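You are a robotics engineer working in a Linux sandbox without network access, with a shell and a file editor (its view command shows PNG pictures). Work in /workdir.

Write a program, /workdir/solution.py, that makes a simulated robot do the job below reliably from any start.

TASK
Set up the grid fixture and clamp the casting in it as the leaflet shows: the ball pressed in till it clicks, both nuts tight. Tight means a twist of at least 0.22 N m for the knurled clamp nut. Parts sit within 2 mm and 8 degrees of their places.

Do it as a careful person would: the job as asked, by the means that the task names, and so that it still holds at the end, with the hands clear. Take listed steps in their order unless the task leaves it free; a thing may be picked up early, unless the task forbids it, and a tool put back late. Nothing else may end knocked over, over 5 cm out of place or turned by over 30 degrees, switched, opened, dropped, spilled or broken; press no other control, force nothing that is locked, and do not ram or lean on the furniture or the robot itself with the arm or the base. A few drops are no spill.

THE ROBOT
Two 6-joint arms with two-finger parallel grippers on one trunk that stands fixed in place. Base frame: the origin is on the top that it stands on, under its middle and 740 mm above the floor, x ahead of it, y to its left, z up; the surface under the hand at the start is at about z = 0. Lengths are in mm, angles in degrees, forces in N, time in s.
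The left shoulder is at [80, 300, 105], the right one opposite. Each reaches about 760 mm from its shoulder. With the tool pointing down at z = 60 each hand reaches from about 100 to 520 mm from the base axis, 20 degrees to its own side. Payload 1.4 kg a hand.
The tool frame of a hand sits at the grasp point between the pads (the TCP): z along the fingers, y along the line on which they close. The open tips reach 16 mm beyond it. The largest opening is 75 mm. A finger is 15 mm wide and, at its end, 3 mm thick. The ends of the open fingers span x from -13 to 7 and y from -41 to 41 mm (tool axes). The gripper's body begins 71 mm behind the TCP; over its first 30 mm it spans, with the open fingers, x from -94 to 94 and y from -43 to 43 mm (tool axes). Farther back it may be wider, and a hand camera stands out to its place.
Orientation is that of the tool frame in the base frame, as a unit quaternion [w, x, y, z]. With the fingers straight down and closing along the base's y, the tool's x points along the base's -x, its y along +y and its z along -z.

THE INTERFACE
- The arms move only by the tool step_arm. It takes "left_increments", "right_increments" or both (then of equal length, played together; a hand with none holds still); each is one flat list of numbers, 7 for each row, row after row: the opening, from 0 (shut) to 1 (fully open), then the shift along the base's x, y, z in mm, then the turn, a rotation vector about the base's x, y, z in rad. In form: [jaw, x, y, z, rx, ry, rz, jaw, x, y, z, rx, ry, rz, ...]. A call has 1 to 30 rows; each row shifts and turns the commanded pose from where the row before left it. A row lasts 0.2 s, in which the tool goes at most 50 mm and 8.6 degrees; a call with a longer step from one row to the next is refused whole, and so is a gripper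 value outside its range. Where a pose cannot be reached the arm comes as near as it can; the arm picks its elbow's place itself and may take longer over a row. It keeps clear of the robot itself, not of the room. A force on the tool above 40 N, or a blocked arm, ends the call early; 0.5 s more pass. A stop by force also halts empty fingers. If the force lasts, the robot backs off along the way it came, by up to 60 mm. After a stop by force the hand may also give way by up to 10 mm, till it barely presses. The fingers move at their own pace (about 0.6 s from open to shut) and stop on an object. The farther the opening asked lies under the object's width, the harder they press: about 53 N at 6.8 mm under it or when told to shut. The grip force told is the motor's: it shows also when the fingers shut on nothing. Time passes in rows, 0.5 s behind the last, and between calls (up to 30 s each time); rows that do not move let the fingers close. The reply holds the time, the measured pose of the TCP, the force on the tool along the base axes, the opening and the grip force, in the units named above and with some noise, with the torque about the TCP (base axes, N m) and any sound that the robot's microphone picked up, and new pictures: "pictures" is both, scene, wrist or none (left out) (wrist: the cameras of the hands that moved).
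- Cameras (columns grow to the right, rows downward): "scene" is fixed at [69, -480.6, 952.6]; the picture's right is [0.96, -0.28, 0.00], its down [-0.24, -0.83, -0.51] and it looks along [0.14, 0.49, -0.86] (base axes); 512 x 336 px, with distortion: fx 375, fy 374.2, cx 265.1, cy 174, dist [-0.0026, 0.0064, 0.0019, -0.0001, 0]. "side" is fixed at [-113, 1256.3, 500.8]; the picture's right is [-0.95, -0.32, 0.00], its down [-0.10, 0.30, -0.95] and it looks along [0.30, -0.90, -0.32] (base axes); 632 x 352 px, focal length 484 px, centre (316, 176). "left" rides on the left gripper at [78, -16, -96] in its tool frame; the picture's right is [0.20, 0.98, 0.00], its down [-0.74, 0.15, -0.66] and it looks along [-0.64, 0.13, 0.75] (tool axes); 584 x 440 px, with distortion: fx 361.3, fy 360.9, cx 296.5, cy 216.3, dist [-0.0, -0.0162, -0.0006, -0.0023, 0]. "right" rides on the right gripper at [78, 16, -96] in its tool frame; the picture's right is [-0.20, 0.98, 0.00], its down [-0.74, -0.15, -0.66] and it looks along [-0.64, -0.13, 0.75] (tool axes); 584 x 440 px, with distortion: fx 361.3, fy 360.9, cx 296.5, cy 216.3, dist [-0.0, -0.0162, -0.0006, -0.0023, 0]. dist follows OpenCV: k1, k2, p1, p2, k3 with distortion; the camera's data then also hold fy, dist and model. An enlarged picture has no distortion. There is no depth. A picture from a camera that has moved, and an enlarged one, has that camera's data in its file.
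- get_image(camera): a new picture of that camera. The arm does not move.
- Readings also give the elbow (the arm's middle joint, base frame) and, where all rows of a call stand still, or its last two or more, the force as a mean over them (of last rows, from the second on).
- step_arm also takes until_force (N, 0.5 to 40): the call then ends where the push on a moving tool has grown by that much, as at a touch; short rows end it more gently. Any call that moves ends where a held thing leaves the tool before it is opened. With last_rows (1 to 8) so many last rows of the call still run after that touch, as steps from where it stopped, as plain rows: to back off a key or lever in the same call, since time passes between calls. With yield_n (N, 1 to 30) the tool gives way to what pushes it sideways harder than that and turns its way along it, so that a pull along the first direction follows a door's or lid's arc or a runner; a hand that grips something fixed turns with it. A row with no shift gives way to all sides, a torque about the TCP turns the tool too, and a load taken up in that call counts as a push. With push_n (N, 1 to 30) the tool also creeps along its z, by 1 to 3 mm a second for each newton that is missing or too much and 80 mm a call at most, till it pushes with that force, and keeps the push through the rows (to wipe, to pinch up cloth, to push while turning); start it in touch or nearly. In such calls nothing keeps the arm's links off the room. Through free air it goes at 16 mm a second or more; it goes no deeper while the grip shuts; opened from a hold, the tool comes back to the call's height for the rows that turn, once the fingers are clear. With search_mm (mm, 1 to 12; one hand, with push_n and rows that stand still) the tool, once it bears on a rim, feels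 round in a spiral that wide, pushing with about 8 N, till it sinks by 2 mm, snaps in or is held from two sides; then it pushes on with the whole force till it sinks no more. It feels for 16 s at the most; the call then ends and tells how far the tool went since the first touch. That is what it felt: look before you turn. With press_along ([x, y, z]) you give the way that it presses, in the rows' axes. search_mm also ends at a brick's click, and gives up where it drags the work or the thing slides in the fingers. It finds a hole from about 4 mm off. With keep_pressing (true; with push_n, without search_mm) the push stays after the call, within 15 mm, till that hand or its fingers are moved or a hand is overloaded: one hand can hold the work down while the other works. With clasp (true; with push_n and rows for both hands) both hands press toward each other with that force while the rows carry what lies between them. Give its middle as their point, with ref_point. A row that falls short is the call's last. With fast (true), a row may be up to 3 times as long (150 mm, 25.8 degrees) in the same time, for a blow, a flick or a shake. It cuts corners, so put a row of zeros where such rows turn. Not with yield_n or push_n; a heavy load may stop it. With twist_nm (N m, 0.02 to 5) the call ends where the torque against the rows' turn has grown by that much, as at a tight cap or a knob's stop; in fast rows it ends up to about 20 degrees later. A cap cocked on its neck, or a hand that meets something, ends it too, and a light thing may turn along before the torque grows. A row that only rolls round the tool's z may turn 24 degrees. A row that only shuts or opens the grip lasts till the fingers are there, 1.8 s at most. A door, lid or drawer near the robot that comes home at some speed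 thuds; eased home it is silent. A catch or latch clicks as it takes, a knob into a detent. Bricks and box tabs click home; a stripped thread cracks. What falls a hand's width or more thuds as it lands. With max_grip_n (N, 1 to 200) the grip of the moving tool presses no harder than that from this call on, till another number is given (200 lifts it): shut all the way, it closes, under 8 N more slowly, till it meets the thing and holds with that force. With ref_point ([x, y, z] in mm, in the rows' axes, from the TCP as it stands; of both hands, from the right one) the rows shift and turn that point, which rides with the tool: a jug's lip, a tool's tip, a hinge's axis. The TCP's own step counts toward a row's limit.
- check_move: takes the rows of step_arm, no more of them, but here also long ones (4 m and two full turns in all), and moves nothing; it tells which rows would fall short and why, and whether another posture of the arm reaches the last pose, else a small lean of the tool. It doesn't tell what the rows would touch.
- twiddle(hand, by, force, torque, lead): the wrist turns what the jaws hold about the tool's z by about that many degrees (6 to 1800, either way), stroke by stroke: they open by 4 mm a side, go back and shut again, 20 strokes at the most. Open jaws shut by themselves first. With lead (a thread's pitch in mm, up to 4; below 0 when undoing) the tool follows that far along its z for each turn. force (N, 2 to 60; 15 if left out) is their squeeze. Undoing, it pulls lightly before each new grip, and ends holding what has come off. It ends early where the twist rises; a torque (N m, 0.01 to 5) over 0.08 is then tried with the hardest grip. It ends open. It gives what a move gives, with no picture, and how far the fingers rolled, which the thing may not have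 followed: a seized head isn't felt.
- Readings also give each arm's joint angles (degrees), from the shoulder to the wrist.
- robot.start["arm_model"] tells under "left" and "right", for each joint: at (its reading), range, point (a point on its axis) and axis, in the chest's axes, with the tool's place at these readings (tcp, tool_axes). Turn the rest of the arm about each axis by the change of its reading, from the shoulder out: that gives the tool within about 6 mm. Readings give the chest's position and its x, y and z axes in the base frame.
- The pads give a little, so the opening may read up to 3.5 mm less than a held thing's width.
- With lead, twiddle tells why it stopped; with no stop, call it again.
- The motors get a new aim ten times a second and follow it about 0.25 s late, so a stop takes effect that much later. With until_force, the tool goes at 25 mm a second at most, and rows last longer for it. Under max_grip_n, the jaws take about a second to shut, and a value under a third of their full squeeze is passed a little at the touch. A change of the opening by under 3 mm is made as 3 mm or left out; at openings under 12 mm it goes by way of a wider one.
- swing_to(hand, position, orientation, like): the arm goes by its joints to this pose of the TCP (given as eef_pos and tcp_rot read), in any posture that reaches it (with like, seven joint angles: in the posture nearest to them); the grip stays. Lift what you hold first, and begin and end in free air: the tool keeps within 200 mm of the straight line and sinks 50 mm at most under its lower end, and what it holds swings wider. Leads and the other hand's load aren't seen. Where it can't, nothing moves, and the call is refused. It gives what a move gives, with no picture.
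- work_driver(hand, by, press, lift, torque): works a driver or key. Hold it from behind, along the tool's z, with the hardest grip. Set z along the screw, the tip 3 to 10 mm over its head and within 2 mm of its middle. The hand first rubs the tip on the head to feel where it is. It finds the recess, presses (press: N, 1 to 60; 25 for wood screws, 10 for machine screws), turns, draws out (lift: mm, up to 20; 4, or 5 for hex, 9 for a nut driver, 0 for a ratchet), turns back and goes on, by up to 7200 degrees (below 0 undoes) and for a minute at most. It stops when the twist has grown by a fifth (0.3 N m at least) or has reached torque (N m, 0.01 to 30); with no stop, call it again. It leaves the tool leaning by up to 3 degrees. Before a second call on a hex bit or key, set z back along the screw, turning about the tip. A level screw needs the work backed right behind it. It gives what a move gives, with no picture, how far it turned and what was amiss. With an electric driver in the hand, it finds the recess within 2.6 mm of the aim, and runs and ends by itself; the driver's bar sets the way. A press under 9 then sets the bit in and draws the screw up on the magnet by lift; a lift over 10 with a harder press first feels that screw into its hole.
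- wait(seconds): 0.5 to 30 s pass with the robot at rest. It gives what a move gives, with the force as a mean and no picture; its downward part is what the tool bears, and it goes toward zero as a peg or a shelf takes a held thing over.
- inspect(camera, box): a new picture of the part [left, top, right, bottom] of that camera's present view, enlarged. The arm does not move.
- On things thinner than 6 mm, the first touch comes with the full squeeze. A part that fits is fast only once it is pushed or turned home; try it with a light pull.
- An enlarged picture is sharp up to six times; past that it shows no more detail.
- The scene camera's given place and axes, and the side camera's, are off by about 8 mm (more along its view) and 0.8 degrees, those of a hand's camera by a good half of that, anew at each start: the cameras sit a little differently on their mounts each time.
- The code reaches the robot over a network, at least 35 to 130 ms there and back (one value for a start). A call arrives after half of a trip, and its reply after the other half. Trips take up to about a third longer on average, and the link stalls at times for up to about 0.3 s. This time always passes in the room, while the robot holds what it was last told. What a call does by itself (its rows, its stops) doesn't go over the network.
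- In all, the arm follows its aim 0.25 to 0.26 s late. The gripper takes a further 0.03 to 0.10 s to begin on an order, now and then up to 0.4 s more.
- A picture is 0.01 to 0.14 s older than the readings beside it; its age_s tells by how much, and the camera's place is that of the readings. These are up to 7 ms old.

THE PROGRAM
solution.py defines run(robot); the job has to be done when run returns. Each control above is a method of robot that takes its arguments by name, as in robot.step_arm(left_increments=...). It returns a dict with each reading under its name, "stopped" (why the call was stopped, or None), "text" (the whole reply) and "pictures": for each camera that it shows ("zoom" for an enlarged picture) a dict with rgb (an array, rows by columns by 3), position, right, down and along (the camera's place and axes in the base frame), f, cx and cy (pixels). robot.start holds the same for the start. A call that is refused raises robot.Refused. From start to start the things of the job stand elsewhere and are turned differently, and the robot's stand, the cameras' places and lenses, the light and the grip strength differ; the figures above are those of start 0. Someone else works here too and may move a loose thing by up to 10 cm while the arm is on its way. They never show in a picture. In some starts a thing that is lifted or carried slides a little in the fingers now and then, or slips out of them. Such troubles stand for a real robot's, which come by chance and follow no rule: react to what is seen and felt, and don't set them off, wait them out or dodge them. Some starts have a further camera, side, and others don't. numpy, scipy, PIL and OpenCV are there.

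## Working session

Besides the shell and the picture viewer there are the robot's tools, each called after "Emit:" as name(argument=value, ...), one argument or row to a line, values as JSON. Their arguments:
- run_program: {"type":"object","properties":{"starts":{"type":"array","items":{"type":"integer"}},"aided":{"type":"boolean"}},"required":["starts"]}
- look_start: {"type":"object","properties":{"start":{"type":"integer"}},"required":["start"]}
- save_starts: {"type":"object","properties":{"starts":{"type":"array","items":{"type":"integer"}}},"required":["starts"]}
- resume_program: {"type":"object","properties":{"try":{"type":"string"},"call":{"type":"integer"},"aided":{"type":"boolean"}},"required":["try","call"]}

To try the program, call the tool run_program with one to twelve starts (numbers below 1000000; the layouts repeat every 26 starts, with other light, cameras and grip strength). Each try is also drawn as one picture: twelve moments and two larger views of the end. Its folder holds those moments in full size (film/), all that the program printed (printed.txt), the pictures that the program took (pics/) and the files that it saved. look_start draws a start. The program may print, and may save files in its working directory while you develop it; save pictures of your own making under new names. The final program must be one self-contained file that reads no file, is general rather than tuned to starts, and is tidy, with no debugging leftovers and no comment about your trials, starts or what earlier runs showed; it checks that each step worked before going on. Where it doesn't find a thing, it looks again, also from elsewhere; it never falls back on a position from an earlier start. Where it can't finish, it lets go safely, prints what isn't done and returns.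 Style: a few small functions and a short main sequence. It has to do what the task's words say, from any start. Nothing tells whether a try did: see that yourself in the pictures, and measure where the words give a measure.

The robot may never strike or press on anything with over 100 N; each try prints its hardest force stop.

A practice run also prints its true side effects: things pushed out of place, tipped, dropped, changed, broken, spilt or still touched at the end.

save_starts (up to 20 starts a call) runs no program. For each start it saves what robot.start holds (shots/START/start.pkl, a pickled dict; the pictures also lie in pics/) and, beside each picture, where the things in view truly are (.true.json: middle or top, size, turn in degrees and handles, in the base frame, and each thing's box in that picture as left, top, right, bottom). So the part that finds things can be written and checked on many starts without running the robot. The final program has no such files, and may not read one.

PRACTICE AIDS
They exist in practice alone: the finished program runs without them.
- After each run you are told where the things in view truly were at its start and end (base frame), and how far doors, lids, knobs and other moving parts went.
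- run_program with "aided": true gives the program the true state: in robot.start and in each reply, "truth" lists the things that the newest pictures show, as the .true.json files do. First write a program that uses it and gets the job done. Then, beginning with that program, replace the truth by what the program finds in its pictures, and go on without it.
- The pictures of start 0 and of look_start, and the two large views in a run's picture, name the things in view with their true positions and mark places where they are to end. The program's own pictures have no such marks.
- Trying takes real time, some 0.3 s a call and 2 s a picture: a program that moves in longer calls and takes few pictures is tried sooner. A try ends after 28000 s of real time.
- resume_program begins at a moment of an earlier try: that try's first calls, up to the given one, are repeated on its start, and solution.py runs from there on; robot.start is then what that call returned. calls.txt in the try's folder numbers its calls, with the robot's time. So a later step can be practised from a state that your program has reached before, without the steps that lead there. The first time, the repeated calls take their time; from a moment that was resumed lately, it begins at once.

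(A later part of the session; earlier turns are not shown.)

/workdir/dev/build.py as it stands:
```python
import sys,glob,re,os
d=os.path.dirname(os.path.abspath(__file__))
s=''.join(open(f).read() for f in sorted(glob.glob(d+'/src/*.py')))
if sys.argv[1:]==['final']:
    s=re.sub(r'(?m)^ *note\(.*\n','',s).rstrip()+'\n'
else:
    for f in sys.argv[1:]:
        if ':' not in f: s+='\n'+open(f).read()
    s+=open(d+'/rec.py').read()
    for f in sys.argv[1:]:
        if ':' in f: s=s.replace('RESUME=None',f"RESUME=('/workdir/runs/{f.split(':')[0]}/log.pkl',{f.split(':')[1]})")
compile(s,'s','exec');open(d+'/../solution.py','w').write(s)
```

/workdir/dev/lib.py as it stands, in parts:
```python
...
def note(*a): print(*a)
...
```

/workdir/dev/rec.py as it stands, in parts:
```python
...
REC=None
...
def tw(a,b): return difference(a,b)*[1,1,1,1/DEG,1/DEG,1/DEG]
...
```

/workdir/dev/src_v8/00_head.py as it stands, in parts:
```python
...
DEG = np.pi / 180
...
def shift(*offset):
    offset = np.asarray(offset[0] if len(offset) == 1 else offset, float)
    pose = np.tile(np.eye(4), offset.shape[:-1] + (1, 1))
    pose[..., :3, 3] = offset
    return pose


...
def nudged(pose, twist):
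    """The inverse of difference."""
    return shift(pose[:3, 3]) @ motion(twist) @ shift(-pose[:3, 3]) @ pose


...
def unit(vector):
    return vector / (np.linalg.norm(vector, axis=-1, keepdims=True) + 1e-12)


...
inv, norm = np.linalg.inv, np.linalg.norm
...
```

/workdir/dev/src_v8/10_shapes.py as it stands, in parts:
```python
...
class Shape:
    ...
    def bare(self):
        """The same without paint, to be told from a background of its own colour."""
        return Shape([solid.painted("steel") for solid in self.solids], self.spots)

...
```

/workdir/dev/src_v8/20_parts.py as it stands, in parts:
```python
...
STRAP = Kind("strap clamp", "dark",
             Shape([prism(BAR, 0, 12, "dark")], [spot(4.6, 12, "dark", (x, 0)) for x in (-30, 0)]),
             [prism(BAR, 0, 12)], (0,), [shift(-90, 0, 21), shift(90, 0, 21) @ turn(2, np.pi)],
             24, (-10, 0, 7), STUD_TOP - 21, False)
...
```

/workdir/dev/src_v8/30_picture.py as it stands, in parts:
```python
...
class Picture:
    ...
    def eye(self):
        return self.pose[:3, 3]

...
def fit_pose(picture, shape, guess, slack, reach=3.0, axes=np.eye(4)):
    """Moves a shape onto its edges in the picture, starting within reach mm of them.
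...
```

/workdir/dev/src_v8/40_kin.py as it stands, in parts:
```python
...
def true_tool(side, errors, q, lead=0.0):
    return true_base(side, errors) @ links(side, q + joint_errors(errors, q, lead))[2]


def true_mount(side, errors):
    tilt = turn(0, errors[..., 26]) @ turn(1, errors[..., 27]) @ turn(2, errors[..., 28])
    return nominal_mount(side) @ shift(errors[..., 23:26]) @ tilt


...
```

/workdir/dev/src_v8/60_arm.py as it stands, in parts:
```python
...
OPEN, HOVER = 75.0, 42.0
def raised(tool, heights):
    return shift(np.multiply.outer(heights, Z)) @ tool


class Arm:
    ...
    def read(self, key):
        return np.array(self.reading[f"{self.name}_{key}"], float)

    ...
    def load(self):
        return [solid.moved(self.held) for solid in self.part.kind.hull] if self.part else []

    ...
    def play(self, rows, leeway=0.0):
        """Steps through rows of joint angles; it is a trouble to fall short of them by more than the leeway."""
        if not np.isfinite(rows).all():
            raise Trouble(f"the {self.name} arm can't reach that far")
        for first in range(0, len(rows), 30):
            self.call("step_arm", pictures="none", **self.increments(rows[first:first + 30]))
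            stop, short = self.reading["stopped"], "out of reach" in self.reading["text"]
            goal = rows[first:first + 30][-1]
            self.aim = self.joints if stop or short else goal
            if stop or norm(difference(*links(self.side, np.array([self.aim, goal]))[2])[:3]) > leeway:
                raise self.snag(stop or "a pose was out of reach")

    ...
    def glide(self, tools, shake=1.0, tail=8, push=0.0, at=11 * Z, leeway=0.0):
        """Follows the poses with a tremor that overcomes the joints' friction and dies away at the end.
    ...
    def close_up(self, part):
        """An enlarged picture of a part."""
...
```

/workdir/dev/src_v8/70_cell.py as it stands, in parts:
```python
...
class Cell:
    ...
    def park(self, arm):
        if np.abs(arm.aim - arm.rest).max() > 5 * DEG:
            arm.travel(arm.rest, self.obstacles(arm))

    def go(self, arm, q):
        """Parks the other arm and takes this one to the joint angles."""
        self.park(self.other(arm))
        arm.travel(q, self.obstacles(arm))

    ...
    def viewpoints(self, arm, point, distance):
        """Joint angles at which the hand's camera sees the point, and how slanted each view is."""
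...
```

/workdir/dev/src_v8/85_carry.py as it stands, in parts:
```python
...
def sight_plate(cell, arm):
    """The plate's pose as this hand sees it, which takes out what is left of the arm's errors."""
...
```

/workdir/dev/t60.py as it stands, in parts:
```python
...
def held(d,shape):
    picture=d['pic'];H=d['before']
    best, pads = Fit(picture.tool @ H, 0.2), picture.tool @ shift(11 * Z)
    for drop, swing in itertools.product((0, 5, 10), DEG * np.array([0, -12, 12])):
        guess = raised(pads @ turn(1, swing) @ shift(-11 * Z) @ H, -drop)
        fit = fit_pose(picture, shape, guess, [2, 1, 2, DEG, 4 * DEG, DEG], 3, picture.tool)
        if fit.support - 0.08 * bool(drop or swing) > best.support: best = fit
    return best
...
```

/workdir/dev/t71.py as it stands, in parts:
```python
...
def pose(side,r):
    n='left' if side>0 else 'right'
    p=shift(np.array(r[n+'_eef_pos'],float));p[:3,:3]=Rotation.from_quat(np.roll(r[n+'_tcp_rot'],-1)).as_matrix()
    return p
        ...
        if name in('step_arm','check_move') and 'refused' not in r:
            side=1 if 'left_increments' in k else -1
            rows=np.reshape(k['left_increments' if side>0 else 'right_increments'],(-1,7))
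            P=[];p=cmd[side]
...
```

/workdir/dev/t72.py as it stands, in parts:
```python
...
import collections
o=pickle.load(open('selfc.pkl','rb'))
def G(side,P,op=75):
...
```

View /workdir/pics/m.png

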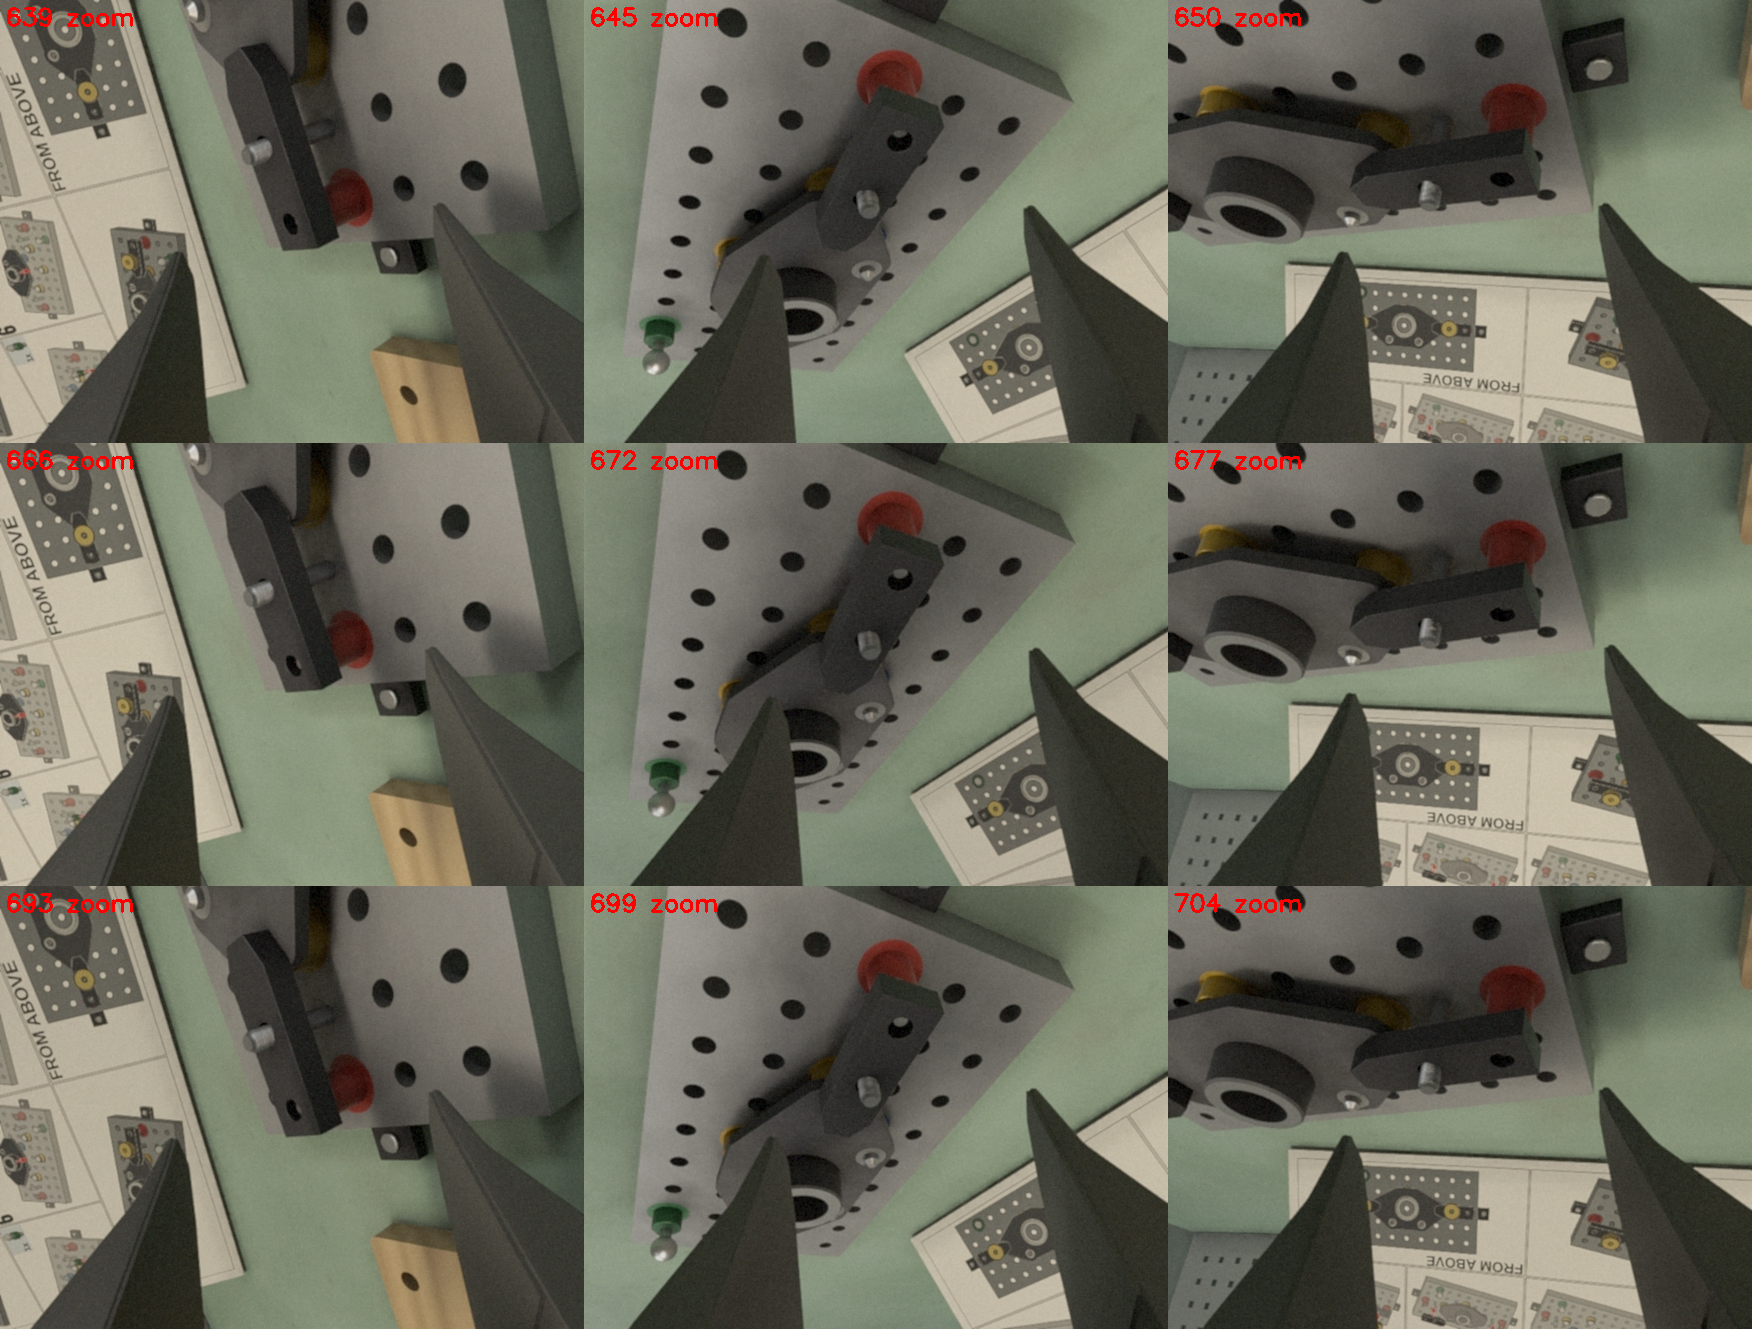

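```bash
cd /workdir/dev && cat > exp/j2.py <<'EOF'
_ins=insert
class Done(BaseException): pass
def views(cell,strap,arm,qs,tag):
    for q in qs:
        arm.opening=OPEN;cell.go(arm,q);arm.play(np.array([q]*3))
        plate=sight_plate(cell,arm);p=arm.close_up(strap)
        f=fit_pose(p,STRAP.shape.bare(),plate@strap.place,[1,1,2,2*DEG,2*DEG,2*DEG],2)
        note('VIEW',tag,round(f.support,2),f.count,tw(inv(plate@strap.place)@f.pose,np.eye(4)))
_peck=peck
def peck(arm,tool,entry):
    r=_peck(arm,tool,entry)
    if REC.n==477:
        for F in PUSH:
            push=np.interp(range(14),[0,5,9,13],[0,F,F,0])
            arm.glide(raised(tool,[-2]*14),1.0,1,push,arm.held[:3,3]);note('PUSH',F,tw(arm.tool,tool),arm.read('wrist_force'))
    return r
PUSH=[10]
_adv=advance
def advance(cell,kind,whim):
    if REC.n<478: return _adv(cell,kind,whim)
    try:
        strap=[p for p in cell.parts if p.kind is STRAP and p.place is STRAP.places[0]][0]
        arm=cell.arms[1];cell.park(cell.arms[0])
        q,sl=cell.viewpoints(arm,strap.body,190)
        cam=(true_tool(arm.side,arm.errors,q)@true_mount(arm.side,arm.errors))[:,:3,3]-strap.body
        qs=[q[np.argmax(unit(cam)@d+0.5*sl-0.05*np.abs(q[:,5]))] for d in ([-1,0,0],[0,1,0],[-.7,.7,0])]
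        views(cell,strap,arm,qs,'after')
    except Trouble as t: note('TROUBLE',t)
    finally: raise Done
_r0=run
def run(robot):
    try:_r0(robot)
    except Done: pass
EOF
python3 build.py exp/j2.py 033_start64:477; grep -h -B3 "seated strap" /workdir/runs/033*/notes.txt | grep "home\|seated" | sed 's/^\[[^]]*\]//' | cut -c1-75 | paste - - | cut -c1-170
```

```text
   home [ 0.41  0.07 -1.62  0.47 -0.18  0.19] [ 1.2  1.5 -1.3]	   seated strap clamp 0.91 214 [ 0.07 -0.06 -1.08 -0.9  -0.57 -0.3 ] [0.91 
   home [ 0.03  0.95  0.1   0.11 -0.18  0.34] [ 2.1 -0.1 -0.8]	   seated strap clamp 0.85 204 [-0.23  0.48  0.11  0.47 -0.03  0.59] [0.85 
   home [ 0.52  0.79 -1.1   0.28 -0.15  0.18] [-0.2 -0.3 -1.7]	   seated strap clamp 0.91 209 [-0.07  0.11 -0.8  -0.31 -0.47 -0.09] [0.91 
   seated strap clamp 0.83 192 [ 0.34  0.7  -0.74  0.36 -0.15  0.19] [0.83 	   seated strap clamp 0.86 206 [ 0.49  0.4  -0.08  0.99  0.14 -0.13] [0.86 
   seated strap clamp 0.8 207 [ 0.12 -0.49 -0.26 -0.15 -0.07 -0.06] [0.8  0	   home [-0.31  0.93 -0.53  0.08 -0.01 -0.06] [-1.6 -0.7 -1.7]
   seated strap clamp 0.91 211 [-0.32  0.21 -0.98  0.42  0.51  0.26] [0.91 	   home [-1.25  0.45 -0.25 -0.13 -0.22  0.15] [ 1.1  1.4 -2.4]
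   seated strap clamp 0.86 209 [-0.19  0.28 -0.72 -0.47  0.49  0.47] [0.86 	   home [-0.43  0.31 -0.32 -0.11 -0.32  0.24] [ 1.7  0.3 -1.6]
   seated strap clamp 0.78 190 [-0.18 -0.53 -0.35  0.65  0.21  0.06] [0.78 	   home [ 0.67 -0.3  -0.22 -0.14 -0.28  0.22] [ 1.2 -0.4 -0.3]
   seated strap clamp 0.82 206 [-0.25  0.37 -1.12  0.04  0.31  0.18] [0.82 	   home [-0.28  0.22 -0.55  0.27  0.13 -0.1 ] [-1.2 -1.6 -1.9]
   seated strap clamp 0.85 197 [ 0.16 -0.01 -1.11 -0.58 -0.51 -0.3 ] [0.85 	   seated strap clamp 0.88 204 [ 0.16 -0.3  -1.28  0.61 -0.16  0.2 ] [0.88 
   home [-0.24  0.46 -0.48  0.34 -0.06 -0.18] [ 0.7 -0.4 -0.6]	   seated strap clamp 0.87 203 [ 0.37  0.1  -1.05 -0.35 -0.27 -0.17] [0.87 
   home [-0.28 -0.32  1.64 -0.2  -0.11 -0.28] [-1.4  1.5 -2.6]	   seated strap clamp 0.81 183 [ 0.32 -0.3  -1.    0.63 -0.24 -0.26] [0.81 
   seated strap clamp 0.92 180 [-0.6   0.59 -0.28  0.87  0.06 -0.11] [0.92 	   seated strap clamp 0.81 205 [-0.46 -0.62 -0.23 -0.2  -0.18 -0.36] [0.81 
   home [ 0.07  1.54 -0.29 -0.01 -0.05  0.35] [ 1.2  0.5 -0.5]	   seated strap clamp 0.96 219 [ 0.   -0.01 -0.61 -0.45 -0.32 -0.25] [0.96 
   home [-0.31 -0.3  -0.69 -0.03  0.13  0.11] [-0.9  0.2 -2.1]	   seated strap clamp 0.85 189 [ 0.58 -0.38 -0.91  1.13 -0.27  0.02] [0.85 
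   home [-0.12 -1.53 -0.69  0.09 -0.14 -0.15] [3.5 1.6 0. ]	   seated strap clamp 0.9 168 [ 0.11  0.14 -1.05  0.33 -0.68  0.08] [0.9  0
   home [-1.18  0.31  0.05  0.52 -0.06  0.16] [ 0.   0.3 -0.5]	   seated strap clamp 0.87 177 [ 0.18 -0.77 -0.36  0.13  0.85  0.37] [0.87 
   home [-0.44 -0.26  0.51  0.05 -0.06  0.05] [ 0.2 -1.2 -1.8]	   seated strap clamp 0.9 219 [ 0.13 -0.51 -1.36  1.52 -0.12 -0.09] [0.9  0
   home [-0.5   0.19 -0.26 -0.1   0.05 -0.33] [-0.4  0.7 -2. ]	   seated strap clamp 0.93 213 [-0.3   0.37 -0.56 -0.69  0.55 -0.64] [0.93 
   home [-0.1  -0.04 -1.22 -0.12 -0.04 -0.17] [-1.1  0.2 -0.9]	   seated strap clamp 0.94 213 [-0.14 -0.3  -0.44 -0.94 -0.32 -0.7 ] [0.94 
   home [ 0.21 -0.37 -0.38  0.19 -0.25  0.13] [ 0.8 -1.1 -1.8]	   seated strap clamp 0.8 190 [-0.46  0.37  0.44 -0.31  0.29  0.34] [0.8  0
```

Emit:
resume_program(
  try="033_start64",
  call=477,
)

```text
start 64: the program ran to its end; ended at 1133 s after 22 calls; force stops 0; side effects: none; picture: runs/035_start64/film.png
truly, at the start (base frame, mm): yellow rest pad middle [428.0, 147.0, 14.0], turned 31.0 degrees; yellow rest pad middle [177.0, -89.0, 14.0], turned 174.0 degrees; yellow rest pad middle [209.0, 49.0, 14.0], turned 28.0 degrees; blue locating pin middle [211.0, -188.0, 21.0], turned -17.0 degrees; blue locating pin middle [468.0, 18.0, 21.0], turned -49.0 degrees; red heel post middle [204.0, -147.0, 22.0], turned 52.0 degrees; red heel post middle [437.0, 247.0, 22.0], turned 9.0 degrees; bearing cover casting middle [420.0, -398.0, 13.0], turned 150.0 degrees; black strap clamp middle [257.0, -445.0, 6.0], turned -169.0 degrees; black strap clamp middle [381.0, -574.0, 6.0], turned 8.0 degrees; green tooling ball middle [330.0, 30.0, 9.0],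 turned 175.0 degrees; knurled clamp nut middle [112.0, -492.0, 10.0], turned 115.0 degrees; knurled clamp nut middle [278.0, -339.0, 10.0], turned 108.0 degrees; locator block middle [330.0, 160.0, 9.0], turned -90.0 degrees; fixture leaflet middle [636.0, -79.0, 133.0], turned -102.0 degrees
truly, at the end (base frame, mm): yellow rest pad middle [350.0, -75.0, 22.0], turned -42.0 degrees; yellow rest pad middle [320.0, -135.0, 22.0], turned 151.0 degrees; yellow rest pad middle [350.0, -195.0, 22.0], turned 16.0 degrees; blue locating pin middle [380.0, -105.0, 29.0], turned -52.0 degrees; red heel post middle [350.0, -15.0, 30.0], turned 79.0 degrees; red heel post middle [350.0, -255.0, 30.0], turned 156.0 degrees; bearing cover casting middle [350.0, -136.0, 49.0], turned -90.0 degrees; black strap clamp middle [349.0, -42.0, 49.0], turned -90.0 degrees; black strap clamp middle [350.0, -229.0, 49.0], turned 90.0 degrees; green tooling ball middle [290.0, -225.0, 32.0], turned -162.0 degrees; knurled clamp nut middle [112.0, -492.0, 10.0], turned 115.0 degrees; knurled clamp nut middle [278.0, -339.0, 10.0], turned 108.0 degrees; locator block middle [330.0, 160.0, 9.0], turned -90.0 degrees; fixture leaflet middle [636.0, -79.0, 133.0], turned -102.0 degrees; washer board middle [275.0, 867.0, 8.0], turned -90.0 degrees
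calls 499 real 233 cpu 170
```

```bash
grep "VIEW\|PUSH\|TROUBLE\|seated strap" /workdir/runs/035_start64/notes.txt | tail -7 | cut -c1-150
```

```text
[458 0]   seated strap clamp 0.9 168 [ 0.11  0.14 -1.05  0.33 -0.68  0.08] [0.9  0.9  0.83 0.31]
[478 1112] PUSH 10 [-0.65  0.55  0.31  0.33 -0.24  0.07] [ 3.   3.3 -1.3]
[482 0]   seated strap clamp 0.89 215 [-0.27 -0.45 -1.36  0.2   0.83  0.32] [0.89 0.89 0.81 0.4 ]
[488 0] VIEW after 0.7 202 [ 0.4   0.12 -0.54  0.43  0.16  0.32]
[494 0] VIEW after 0.63 172 [ 1.27  0.1  -1.12  0.24 -0.1   0.19]
[499 0] VIEW after 0.68 205 [ 0.7   0.13 -0.55  0.44  0.11  0.15]
```

```bash
cd /workdir/dev && export OMP_NUM_THREADS=1 OPENBLAS_NUM_THREADS=1 && cat > t78.py <<'EOF'
exec(open('t72.py').read().split('bad=[];')[0].replace("o=pickle.load(open('selfc.pkl','rb'))",""))
import re
def pose(side,r):
    n='left' if side>0 else 'right'
    p=shift(np.array(r[n+'_eef_pos'],float));p[:3,:3]=Rotation.from_quat(np.roll(r[n+'_tcp_rot'],-1)).as_matrix()
    return p
L=load(sys.argv[1]);a,b=int(sys.argv[2]),int(sys.argv[3])
cmd={s:pose(s,L[0][2]) for s in (1,-1)}
for i,(name,k,r) in enumerate(L[:b+1]):
    if name=='step_arm' and 'refused' not in r:
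        side=1 if 'left_increments' in k else -1
        rows=np.reshape(k['left_increments' if side>0 else 'right_increments'],(-1,7))
        P=[];p=cmd[side]
        for w in rows: p=nudged(p,w[1:]);P.append(p)
        P=np.array(P);bad='out of reach' in r['text'] or r.get('stopped')
        cmd[side]=pose(side,r) if bad else P[-1]
        if i>=a:
            g,q,_=G(side,P[-1:],75*rows[0,0]);g2,q2,_=G(side,pose(side,r)[None],75*rows[0,0])
            if g.min()<35: print(i,side,len(rows),'cmd',P[-1][:3,3].round(),(q[0]/DEG).round(),g[0].round().astype(int)[:6],'at',pose(side,r)[:3,3].round(),(q2[0]/DEG).round(),g2[0].round().astype(int)[:6],'BAD' if bad else '')
EOF
for x in "033_start27 455 560" "033_start53 465 580" "033_start33 280 380" "033_start59 275 330"; do echo $x; python3 t78.py $x | cut -c1-220; set -- $x; awk -v a=$2 -v b=$3 '{n=substr($1,2)+0} n>=a && n<=b' /workdir/runs/$1/notes.txt | grep "\] leg\|loose" | cut -c1-150; done
```

```text
033_start27 455 560
459 -1 8 cmd [ 144. -202.   68.] [ 33. -33. 140.  74. -27. -95.] [ 7 12 40 12 12 40] at [ 163. -202.   81.] [ 34. -27. 134.  75. -23. -90.] [24 29 40 28 27 40] BAD
460 -1 4 cmd [ 163. -202.   81.] [ 34. -27. 134.  75. -23. -90.] [24 29 40 28 27 40] at [ 163. -202.   81.] [ 34. -27. 134.  75. -23. -90.] [24 29 40 28 27 40] 
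461 -1 12 cmd [ 163. -202.  123.] [ 34. -27. 125.  85. -23. -90.] [38 40 40 29 27 40] at [ 168. -200.  122.] [ 34. -27. 125.  84. -23. -89.] [40 40 40 33 30 40] 
515 -1 16 cmd [ 142. -205.   64.] [ 11. -11. 138.  72. -18.  40.] [ 8 11 40 16 17 40] at [ 146. -206.   67.] [ 11. -10. 136.  73. -17.  40.] [ 8 17 40 21 22 40] 
516 -1 21 cmd [ 142. -205.   64.] [ 11. -11. 138.  72. -18.  40.] [ 8 11 40 16 17 40] at [ 146. -204.   65.] [ 11. -10. 137.  72. -18.  41.] [10 17 40 21 22 40] 
520 -1 18 cmd [ 142. -204.   23.] [ 11.  -6. 144.  60. -18.  41.] [38 16 40 20 29 40] at [ 146. -203.   23.] [ 12.  -4. 143.  60. -18.  41.] [36 22 40 23 34 40] 
521 -1 4 cmd [ 142. -204.   23.] [ 11.  -6. 144.  60. -18.  41.] [39 19 40 33 34 40] at [ 145. -202.   24.] [ 12.  -4. 143.  60. -18.  41.] [38 25 40 36 38 40] 
522 -1 4 cmd [ 142. -204.   65.] [ 11. -12. 138.  72. -18.  41.] [26 24 40 40 34 40] at [ 147. -202.   60.] [ 12. -10. 138.  70. -18.  41.] [33 29 40 38 39 40] 
[457 0] leg strap clamp 68.0 right from [ 136.94 -200.66    6.88] 1 tilt 25 to [340.96  59.67  43.  ] 1 tilt 25 span 24
[513 0] leg strap clamp 103.0 right from [ 136.94 -200.66    6.88] 1 tilt 25 to [128.95 -94.53   0.  ] 1 tilt 25 span 24
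[518 0] loose strap clamp 0.7 0.75 [-0.5   0.25  1.68  0.01  0.01 -0.1 ]
[533 0] leg strap clamp 21.0 left from [118.95 -94.73   7.  ] 1 tilt 10 to [340.96  59.67  43.  ] 1 tilt 10 span 24
[539 0] loose strap clamp 0.79 0.75 [-0.02  2.84 -0.38  0.02 -0.01 -0.31]
[557 0] leg clamp nut 17.0 right from [ 336.18 -459.     13.25] 1 tilt 5 to [ 344.5 -120.3   62. ] 1 tilt 5 span 32
033_start53 465 580
471 -1 8 cmd [ 144. -207.   66.] [ 32. -33. 141.  75. -27. -95.] [ 5  9 40  9  9 40] at [ 169. -200.   86.] [ 34. -25. 132.  76. -22. -87.] [31 37 40 33 33 40] BAD
531 -1 16 cmd [ 145. -203.   64.] [ 11. -10. 137.  72. -18.  42.] [10 16 40 21 21 40] at [ 152. -203.   70.] [ 12.  -8. 134.  73. -17.  42.] [14 24 40 27 28 40] 
532 -1 21 cmd [ 145. -203.   64.] [ 11. -10. 137.  72. -18.  42.] [10 16 40 21 21 40] at [ 150. -201.   64.] [ 12.  -8. 136.  72. -17.  42.] [13 22 40 27 27 40] 
536 -1 18 cmd [ 141. -204.   23.] [ 11.  -6. 144.  60. -18.  41.] [37 15 40 18 29 40] at [ 146. -201.   23.] [ 12.  -4. 143.  60. -18.  42.] [35 23 40 22 34 40] 
537 -1 4 cmd [ 141. -204.   23.] [ 11.  -6. 144.  60. -18.  41.] [39 19 40 32 34 40] at [ 145. -202.   24.] [ 12.  -4. 143.  61. -18.  42.] [39 26 40 35 39 40] 
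538 -1 4 cmd [ 142. -204.   65.] [ 11. -11. 138.  72. -18.  41.] [26 23 40 40 34 40] at [ 145. -202.   60.] [ 11.  -9. 138.  71. -18.  41.] [32 28 40 36 39 40] 
[469 0] leg strap clamp 68.0 right from [ 137.22 -200.34    7.13] 1 tilt 25 to [341.26  59.95  43.  ] 1 tilt 25 span 24
[529 0] leg strap clamp 104.0 right from [ 137.22 -200.34    7.13] 1 tilt 25 to [129.15 -94.11   0.  ] 1 tilt 25 span 24
[534 0] loose strap clamp 0.82 0.84 [1.22 0.38 0.44 0.01 0.01 0.29]
[550 0] leg strap clamp 22.0 left from [119.15 -94.3    7.  ] 1 tilt 5 to [341.26  59.95  43.  ] 1 tilt 5 span 24
[556 0] loose strap clamp 0.89 0.91 [ 2.3   0.46 -0.35  0.02 -0.02 -0.55]
[575 0] leg clamp nut 17.0 right from [ 335.75 -461.2    13.55] 1 tilt 5 to [ 344.68 -120.02   62.  ] 1 tilt 5 span 32
033_start33 280 380
288 -1 16 cmd [151. 256.  86.] [ 71.  56.  39.  61. -49. -59.] [40 40 40 40 40 40] at [153. 257.  92.] [ 70.  56.  38.  61. -48. -58.] [40 40 40 40 40 40] 
289 -1 22 cmd [151. 256.  86.] [ 71.  56.  39.  61. -49. -59.] [40 40 40 40 40 40] at [148. 258.  76.] [ 71.  58.  38.  61. -49. -58.] [40 40 40 40 40 40] 
304 1 13 cmd [142. 266.  83.] [ -4. -23. 135.  78.   4. -22.] [ 1 16  2  6 18 26] at [156. 272.  88.] [ -2. -22. 133.  78.   3. -21.] [11 27  9 20 28 29] BAD
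305 1 4 cmd [156. 272.  88.] [ -2. -22. 133.  78.   3. -21.] [11 27  9 20 28 29] at [156. 272.  88.] [ -2. -22. 133.  78.   3. -21.] [11 27  9 20 28 29] 
306 1 11 cmd [156. 272. 124.] [ -2. -22. 125.  86.   3. -21.] [13 40 15 20 28 40] at [156. 272. 124.] [ -2. -22. 125.  86.   3. -21.] [14 40 15 20 29 40] 
320 1 24 cmd [143. 266.  81.] [  1.  -8. 132.  81.   8. -16.] [ 7 26  3  4 32 34] at [150. 269.  82.] [  1.  -8. 131.  80.   7. -15.] [14 32  2 12 39 34] 
321 1 21 cmd [143. 266.  81.] [  1.  -8. 132.  81.   8. -16.] [ 7 26  3  4 32 34] at [145. 266.  82.] [  1.  -7. 132.  81.   8. -16.] [ 9 28  3  5 34 35] 
325 1 18 cmd [142. 266.  36.] [  1.  -3. 139.  69.   8. -15.] [25 26  2 16 32 11] at [142. 266.  37.] [  1.  -3. 139.  69.   8. -15.] [25 27  2 16 33 11] 
326 1 4 cmd [142. 266.  36.] [  1.  -3. 139.  69.   8. -15.] [27 26  2 22 32 11] at [142. 266.  37.] [  1.  -3. 139.  69.   8. -15.] [28 27  2 23 33 11] 
327 1 4 cmd [142. 266.  78.] [  1.  -7. 133.  80.   8. -15.] [17 30  3 23 32 31] at [143. 266.  77.] [  1.  -7. 133.  80.   8. -15.] [17 30  2 23 33 30] 
[286 0] leg locating pin 41.0 right from [145.43 262.08  20.95] 1 tilt 50 to [381.35 -68.96  22.  ] 1 tilt 50 span 18
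[291 0] loose locating pin 0 0.8 [-2.66  0.45  2.41  0.02  0.01 -0.  ]
[302 0] leg locating pin 73.0 left from [142.76 262.53  23.36] 1 tilt 10 to [381.35 -68.96  22.  ] 1 tilt 10 span 18
[316 0] leg locating pin 94.0 left from [142.76 262.53  23.36] 1 tilt 25 to [202.93 142.38  14.  ] 1 tilt 25 span 18
[323 0] loose locating pin 0.89 0.7 [-0.09 -0.13 -2.15 -0.02  0.    0.  ]
[339 751] leg locating pin 20.0 right from [202.93 142.38  21.  ] 1 tilt 15 to [381.35 -68.96  22.  ] 1 tilt 15 span 18
[349 0] loose locating pin 0.73 0.79 [ 2.29 -0.8   0.18  0.01 -0.01 -0.  ]
[366 0] leg heel post 19.0 left from [306.05 468.38  20.88] 1 tilt 5 to [352.47  81.26  22.  ] 1 tilt 5 span 18
[373 0] loose heel post 0.83 0.74 [-1.89 -1.81 -0.39  0.02  0.01  0.  ]
033_start59 275 330
281 1 13 cmd [143. 262.  84.] [ -6. -23. 135.  78.   4. -23.] [ 1 17  4  7 18 27] at [145. 268.  84.] [ -5. -22. 135.  78.   3. -22.] [ 4 19  4 10 21 26] 
282 1 21 cmd [143. 262.  84.] [ -6. -23. 135.  78.   4. -23.] [ 1 17  4  7 18 27] at [145. 268.  84.] [ -4. -22. 135.  78.   3. -22.] [ 4 19  4 10 21 26] BAD
283 1 4 cmd [145. 268.  84.] [ -4. -22. 135.  78.   3. -22.] [ 4 19  4 10 21 26] at [145. 268.  84.] [ -5. -22. 135.  78.   3. -22.] [ 4 19  4 10 21 26] 
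284 1 11 cmd [146. 268. 120.] [ -4. -23. 127.  86.   3. -22.] [ 3 33 14 10 21 40] at [144. 268.  84.] [ -4. -22. 135.  78.   3. -22.] [ 3 18  4  9 20 26] BAD
301 1 16 cmd [144. 266.  81.] [  1.  -7. 132.  81.   8. -15.] [ 9 28  2  5 34 35] at [148. 266.  85.] [ -0.  -6. 130.  82.   8. -15.] [13 32  2  8 38 38] 
302 1 21 cmd [144. 266.  81.] [  1.  -7. 132.  81.   8. -15.] [ 9 28  2  5 34 35] at [146. 264.  83.] [  0.  -6. 131.  81.   9. -15.] [11 30  3  7 36 37] 
306 1 18 cmd [142. 267.  37.] [  1.  -3. 139.  69.   8. -15.] [24 26  1 16 32 10] at [144. 265.  39.] [  1.  -2. 138.  69.   8. -15.] [25 29  2 17 34 13] 
307 1 4 cmd [142. 267.  37.] [  1.  -3. 139.  69.   8. -15.] [27 26  1 22 32 10] at [144. 265.  39.] [  1.  -2. 138.  69.   8. -15.] [30 29  2 25 34 13] 
308 1 4 cmd [142. 267.  79.] [  1.  -8. 133.  80.   8. -15.] [16 30  2 22 32 32] at [143. 265.  78.] [  1.  -7. 132.  80.   8. -15.] [18 31  3 24 34 31] 
321 -1 23 cmd [132. -33.  86.] [ 71.   5. 108.  62.   0.  31.] [40 40 40 40 40 40] at [135. -34.  90.] [ 70.   4. 108.  62.  -0.  29.] [40 40 40 40 40 40] 
322 -1 21 cmd [132. -33.  86.] [ 71.   5. 108.  62.   0.  31.] [40 40 40 40 40 40] at [135. -36.  86.] [ 70.   4. 109.  62.   0.  29.] [40 40 40 40 40 40] 
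[279 0] leg locating pin 65.0 left from [144.68 261.38  23.2 ] 1 tilt 10 to [381.07 -70.23  22.  ] 1 tilt 10 span 18
[298 0] leg locating pin 99.0 left from [144.68 261.38  23.2 ] 1 tilt 25 to [136.41 -37.57  14.  ] 1 tilt 25 span 18
[304 0] loose locating pin 0.85 0.73 [-0.82 -0.4  -1.13 -0.01  0.01  0.  ]
[318 0] leg locating pin 19.0 right from [136.41 -37.57  21.  ] 1 tilt 5 to [381.07 -70.23  22.  ] 1 tilt 5 span 18
[324 0] loose locating pin 0.78 0.81 [ 3.01  0.37 -0.07  0.   -0.    0.  ]
```

```bash
cd /workdir/dev; ls; ls src; wc -l src/*; cat src/85_carry.py
```

```text
base0.py
base1.py
build.py
c17_1.pkl
c17_11.pkl
c17_12.pkl
c17_13.pkl
c17_14.pkl
c17_16.pkl
c17_17.pkl
c17_5.pkl
c17_7.pkl
c17_8.pkl
cal0.pkl
cal_all.pkl
coll.py
coll1.log
coll2.log
cu_025_start1.pkl
cu_025_start10.pkl
cu_025_start11.pkl
cu_025_start2.pkl
cu_025_start4.pkl
cu_025_start5.pkl
cu_025_start6.pkl
cu_025_start7.pkl
cu_025_start9.pkl
cu_030_start11.pkl
cu_030_start12.pkl
cu_030_start3.pkl
cu_031_start17.pkl
cu_031_start28.pkl
cu_031_start36.pkl
cu_031_start40.pkl
cu_032_start16.pkl
cu_032_start41.pkl
d17.py
det_1.pkl
det_11.pkl
det_12.pkl
det_13.pkl
det_14.pkl
det_16.pkl
det_17.pkl
det_5.pkl
det_7.pkl
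det_8.pkl
e1_.py
e2_.py
ed.py
exp
fake.py
fit0.py
fit1.py
fit2.py
g_031_start16.pkl
g_031_start17.pkl
g_032_start17.pkl
g_033_start64.pkl
grab.py
grab2.py
h_033_start44.pkl
h_033_start64.pkl
ideal.py
kin0.py
kin1.py
lib.py
m10.pkl
mont.py
o1.txt
o2.txt
off.py
pnp0.py
pv.py
rec.py
selfbad.pkl
selfc.pkl
selfgood.pkl
sm.py
src
src_v1
src_v2
src_v3
src_v4
src_v5
src_v6
src_v7
src_v8
t1.py
t10.py
t11.py
t12.py
t13.py
t14.py
t15.py
t16.py
t17.py
t18.py
t19.py
t2.py
t20.py
t21.py
t22.py
t23.py
t24.py
t25.py
t26.py
t27.py
t28.py
t29.py
t3.py
t30.py
t31.py
t32.py
t33.py
t34.py
t35.py
t36.py
t37.py
t38.py
t39.py
t4.py
t40.py
t41.py
t42.py
t43.py
t44.py
t45.py
t46.py
t47.py
t48.py
t49.py
t5.py
t50.py
t51.py
t52.py
t53.py
t54.py
t55.py
t56.py
t57.py
t58.py
t59.py
t6.py
t60.py
t61.py
t62.py
t63.py
t64.py
t65.py
t66.py
t67.py
t7.py
t70.py
t71.py
t72.py
t73.py
t74.py
t75.py
t76.py
t77.py
t78.py
t8.py
t9.py
v.png
w_1.pkl
w_11.pkl
w_12.pkl
w_13.pkl
w_14.pkl
w_16.pkl
w_17.pkl
w_5.pkl
w_7.pkl
w_8.pkl
00_head.py
10_shapes.py
20_parts.py
30_picture.py
40_kin.py
50_plate.py
55_spot.py
60_arm.py
70_cell.py
80_plan.py
85_carry.py
90_job.py
   82 src/00_head.py
  133 src/10_shapes.py
  135 src/20_parts.py
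  151 src/30_picture.py
  148 src/40_kin.py
   56 src/50_plate.py
   78 src/55_spot.py
  200 src/60_arm.py
  247 src/70_cell.py
  131 src/80_plan.py
  204 src/85_carry.py
  143 src/90_job.py
 1708 total
# ---------------------------------------------------------------- measuring at close range

SURE = 0.55  # the least support of a part that is truly seen in its place


def spun_like(kind, pose, other):
    """The same pose; that of a round part is spun about its axis to lie nearest to the other."""
    between = inv(pose) @ other
    return pose @ turn(2, kind.round * np.arctan2(between[1, 0] - between[0, 1], between[0, 0] + between[1, 1]))


def sight_loose(cell, arm, part):
    """Measures a loose part from the hand that hovers over it."""
    kind, expected = part.kind, part.pose
    cell.parts.remove(part)
    cell.take_stock(arm.look())
    twin = cell.twin(part)
    if twin and twin.kind is kind and not twin.seated:
        cell.parts.remove(twin)
        part.pose = twin.pose
    picture = arm.close_up(part)
    picture.screens += cell.floors[1:] + cell.hulls()
    guesses = [shift(x, y, 0) @ part.pose for x, y in itertools.product((0, -6, 6), repeat=2)]
    if kind.round:
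        pixels = np.vstack([picture.project(part.body), blobs(picture, kind.paint, [])])
        for pixel in pixels[norm(pixels - pixels[0], axis=1) < 17 * picture.scale(part.body)]:
            guesses += postures(kind, picture, pixel, cell.level(part.body))
    seen = best_fit(picture, kind, guesses, 4)
    note("loose", kind.name, round(twin.support if twin else 0, 2), round(seen.support, 2), tw(spun_like(kind, seen.pose, expected), expected))
    if seen.support < 0.3:
        raise Trouble(f"the {kind.name} is no longer where it was")
    part.pose, part.support = spun_like(kind, seen.pose, expected), max(seen.support, 0.6)
    cell.parts.append(part)


def sight_plate(cell, arm):
    """The plate's pose as this hand sees it, which takes out what is left of the arm's errors."""
    picture = arm.look()
    picture.screens += [solid.moved(picture.tool) for solid in arm.load] + cell.hulls()
    fit = fit_pose(picture, PLATE, cell.plate, [3] * 3 + [0.5 * DEG] * 3, 5)
    note("  plate", round(fit.support, 2), fit.count, tw(fit.pose, cell.plate))
    return fit.pose if fit.support > 0.5 and fit.count > 30 else cell.plate


def sight_held(arm):
    """Measures how the part sits in the fingers, where it may have slid."""
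    kind = arm.part.kind
    if not arm.grips():
        raise Trouble(f"the {kind.name} has slipped out")
    picture = arm.close_up(Part(kind, arm.tool @ arm.held))
    best, pads = Fit(picture.tool @ arm.held, 0.2), picture.tool @ shift(11 * Z)
    for drop, swing, shape in itertools.product((0, 5, 10), (0, -12, 12), (kind.shape, kind.shape.bare())):
        guess = raised(pads @ turn(1, swing * DEG) @ shift(-11 * Z) @ arm.held, -drop)
        fit = fit_pose(picture, shape, guess, [2, 1, 2, DEG, 4 * DEG, DEG], 3, picture.tool)
        if fit.support - 0.08 * bool(drop or swing) > best.support:
            best = fit
    note("  held", round(best.support, 2), best.count, tw(inv(picture.tool) @ best.pose, arm.held))
    arm.held = inv(picture.tool) @ best.pose


def sight_seated(cell, arm, part):
    """Measures a part at its place; gives that place as the hand sees it, and the part's offset from it."""
    plate, picture = sight_plate(cell, arm), arm.close_up(part)
    to_local, place = plate @ inv(cell.plate), plate @ part.place
    picture.screens += [solid.moved(plate) for solid in PLATE.solids]
    picture.screens += [solid.moved(to_local) for solid in cell.hulls(part)]
    slack = [1, 1, 2, DEG, DEG, STILL if part.kind.round else 2 * DEG]
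    fits = [fit_pose(picture, part.kind.shape.bare(), guess, slack)
            for guess in (to_local @ part.pose, *raised(place, [0, 5, 13]))]
    fit = max(fits, key=lambda fit: fit.support + 0.05 * (fit is fits[0]))
    part.pose, part.support = inv(to_local) @ fit.pose if fit.support > SURE else part.pose, fit.support
    note("  seated", part.kind.name, round(fit.support, 2), fit.count, tw(inv(place) @ fit.pose, np.eye(4)), np.array([f.support for f in fits]))
    return place, (inv(place) @ fit.pose)[:3, 3]


def sits_well(part, offset):
    return part.support > SURE and norm(offset[:2]) < 2.5 and offset[2] < (5 if part.kind is BALL else 2.5)


def confirm(cell, part, arm=None):
    """Makes sure, from several sides if need be, that a part sits in its place; if not, it counts as loose."""
    for _ in range(3):
        if not arm and (picture := cell.look_at(part.body)):
            arm = cell.arms[picture.side < 0]
        if arm and sits_well(part, sight_seated(cell, arm, part)[1]):
            part.done = part.kind not in (BALL, NUT)
            return
        arm = None
    part.place = None
    if part.support < SURE:
        cell.parts.remove(part)
    raise Trouble(f"the {part.kind.name} did not sit in its place")


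# ---------------------------------------------------------------- carrying

def roomy_opening(cell, leg, tool):
    """The opening that shares the room between the part and its neighbours; None if there is none."""
    q, least = leg.arm.joints_at(tool[None]), leg.part.kind.opening(leg.grip)
    gap = elbow_room(cell, leg.arm, leg.part, leg.part.pose, q, least)[0] if joint_room(q)[0] > 0 else -np.inf
    return least + np.clip(gap - 2, -2, 10) if gap > -3.5 else None


def take(cell, leg):
    """Picks the part up; False if it turns out to lie otherwise than planned."""
    arm, part, planned = leg.arm, leg.part, leg.part.pose
    arm.opening, cell.busy_at = OPEN, part.body
    cell.hover(arm, planned @ leg.grip)
    sight_loose(cell, arm, part)
    tool, moved = part.pose @ leg.grip, difference(part.pose, planned)
    opening = roomy_opening(cell, leg, tool)
    if not opening or norm(moved[:3]) > 12 or norm(moved[3:]) > 12 * DEG or not cell.admits(arm, tool):
        return False
    arm.opening = opening
    arm.slide(tool, HOVER, 0, shake=1.1)
    note("  at grip", round(opening), tw(arm.tool, tool), arm.read("wrist_force"))
    arm.set_jaws(0)
    cell.parts.remove(part)
    if not arm.grips(part.kind.span(leg.grip)):
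        raise arm.snag(f"the fingers missed the {part.kind.name}")
    held = inv(arm.tool) @ tool @ inv(leg.release)
    arm.part, arm.held = part, shift(-(held @ leg.release)[:3, 3] * Y) @ held
    arm.play(arm.joints_at(raised(tool, np.linspace(0, HOVER, 5)[1:])))
    if part.kind is CASTING:
        arm.settle(raised(tool, HOVER), 5)  # makes up for the arm's sag under the weight
    return True


def line_up(cell, leg, height):
    """The tool pose that brings the part onto its target, measured from this height over it."""
    arm = leg.arm
    arm.settle(raised(leg.target @ leg.release, height))
    sight_held(arm)
    target = leg.target if leg.place is None else sight_plate(cell, arm) @ leg.place
    pose = spun_like(leg.part.kind, target, leg.target @ leg.release @ arm.held)
    return pose @ inv(arm.held)


def peck(arm, tool, entry):
    """Lowers the held part onto its place with a light push; if it sinks, takes it home and says so."""
    heights, push = (np.interp(range(19), [4, 10, 18], values) for values in ([4, -2, -6], [0, 0.5, 2.8]))
    heights = np.maximum(entry + heights, -2)
    arm.glide(raised(tool, heights), 1.1, 4, push, arm.held[:3, 3])
    note("  down", tw(arm.tool, tool), arm.read("wrist_force"))
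    if difference(arm.tool, tool)[2] > max(entry - 2, 4):
        return False
    push = np.interp(range(14), [0, 9, 13], [2.8, 2, 0])
    arm.glide(raised(tool, np.interp(range(14), [0, 8], [heights[-1], -2])), 1.0, 1, push, arm.held[:3, 3])
    note("  home", tw(arm.tool, tool), arm.read("wrist_force"))
    miss = difference(arm.tool, tool)
    return miss[2] < 4.5 + 2 * (arm.part.kind is BALL) and norm(miss[:2]) < 5


def insert(cell, leg):
    """Pecks at the place and round it till the part is home, measuring anew now and then."""
    arm, entry = leg.arm, leg.part.kind.entry
    for counts in ([0, 1, 2, 3], [0, 4, 5, 6], [0, 7, 8, 9, 10], [0, 11, 12, 13, 14, 15]):
        tool = line_up(cell, leg, entry + 20)
        arm.settle(raised(tool, entry + 4), 0.7)
        note("  over", tw(arm.tool, raised(tool, entry + 4)))
        if any(peck(arm, shift(0.9 * np.sqrt(n) * turn(2, 2.4 * n)[:3, 0]) @ tool, entry) for n in counts):
            return
        arm.slide(tool, entry - 6, entry + 15, tail=1)
    raise arm.snag(f"the {leg.part.kind.name} did not go into its place")


def book(cell, leg):
    """Notes that the part has left the hand and should now be at its target."""
    leg.part.pose, leg.part.place, cell.busy_at = leg.target, leg.place, leg.arm.tool[:3, 3]
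    cell.parts.append(leg.part)
    leg.arm.part = None


def put(cell, leg):
    """Takes the held part to its target and lets go of it there."""
    arm, part, tool = leg.arm, leg.part, leg.target @ leg.release
    if leg.place is None:
        cell.go(arm, arm.joints_at(raised(tool, HOVER)))
        tool = line_up(cell, leg, 25)
        arm.slide(tool, 25, -2)
    else:
        cell.go(arm, arm.joints_at(raised(tool, part.kind.entry + 25)))
        insert(cell, leg)
    book(cell, leg)
    arm.let_go(roomy_opening(cell, leg, tool) or part.kind.opening(leg.grip))


def carry(cell, leg):
    """Makes one leg of a part's way; a part that can't be delivered is put back."""
    if take(cell, leg):
        origin = leg.part.pose @ leg.grip @ inv(leg.release)
        try:
            put(cell, leg)
        except Trouble:
            if leg.arm.part and leg.arm.grips():
                leg.arm.rise()
                put(cell, replace(leg, target=origin, place=None))
            elif leg.arm.part and norm((leg.arm.tool - leg.target)[:2, 3]) < 25:
                book(cell, leg)
            raise
        if leg.part.seated:
            confirm(cell, leg.part, leg.arm)
```

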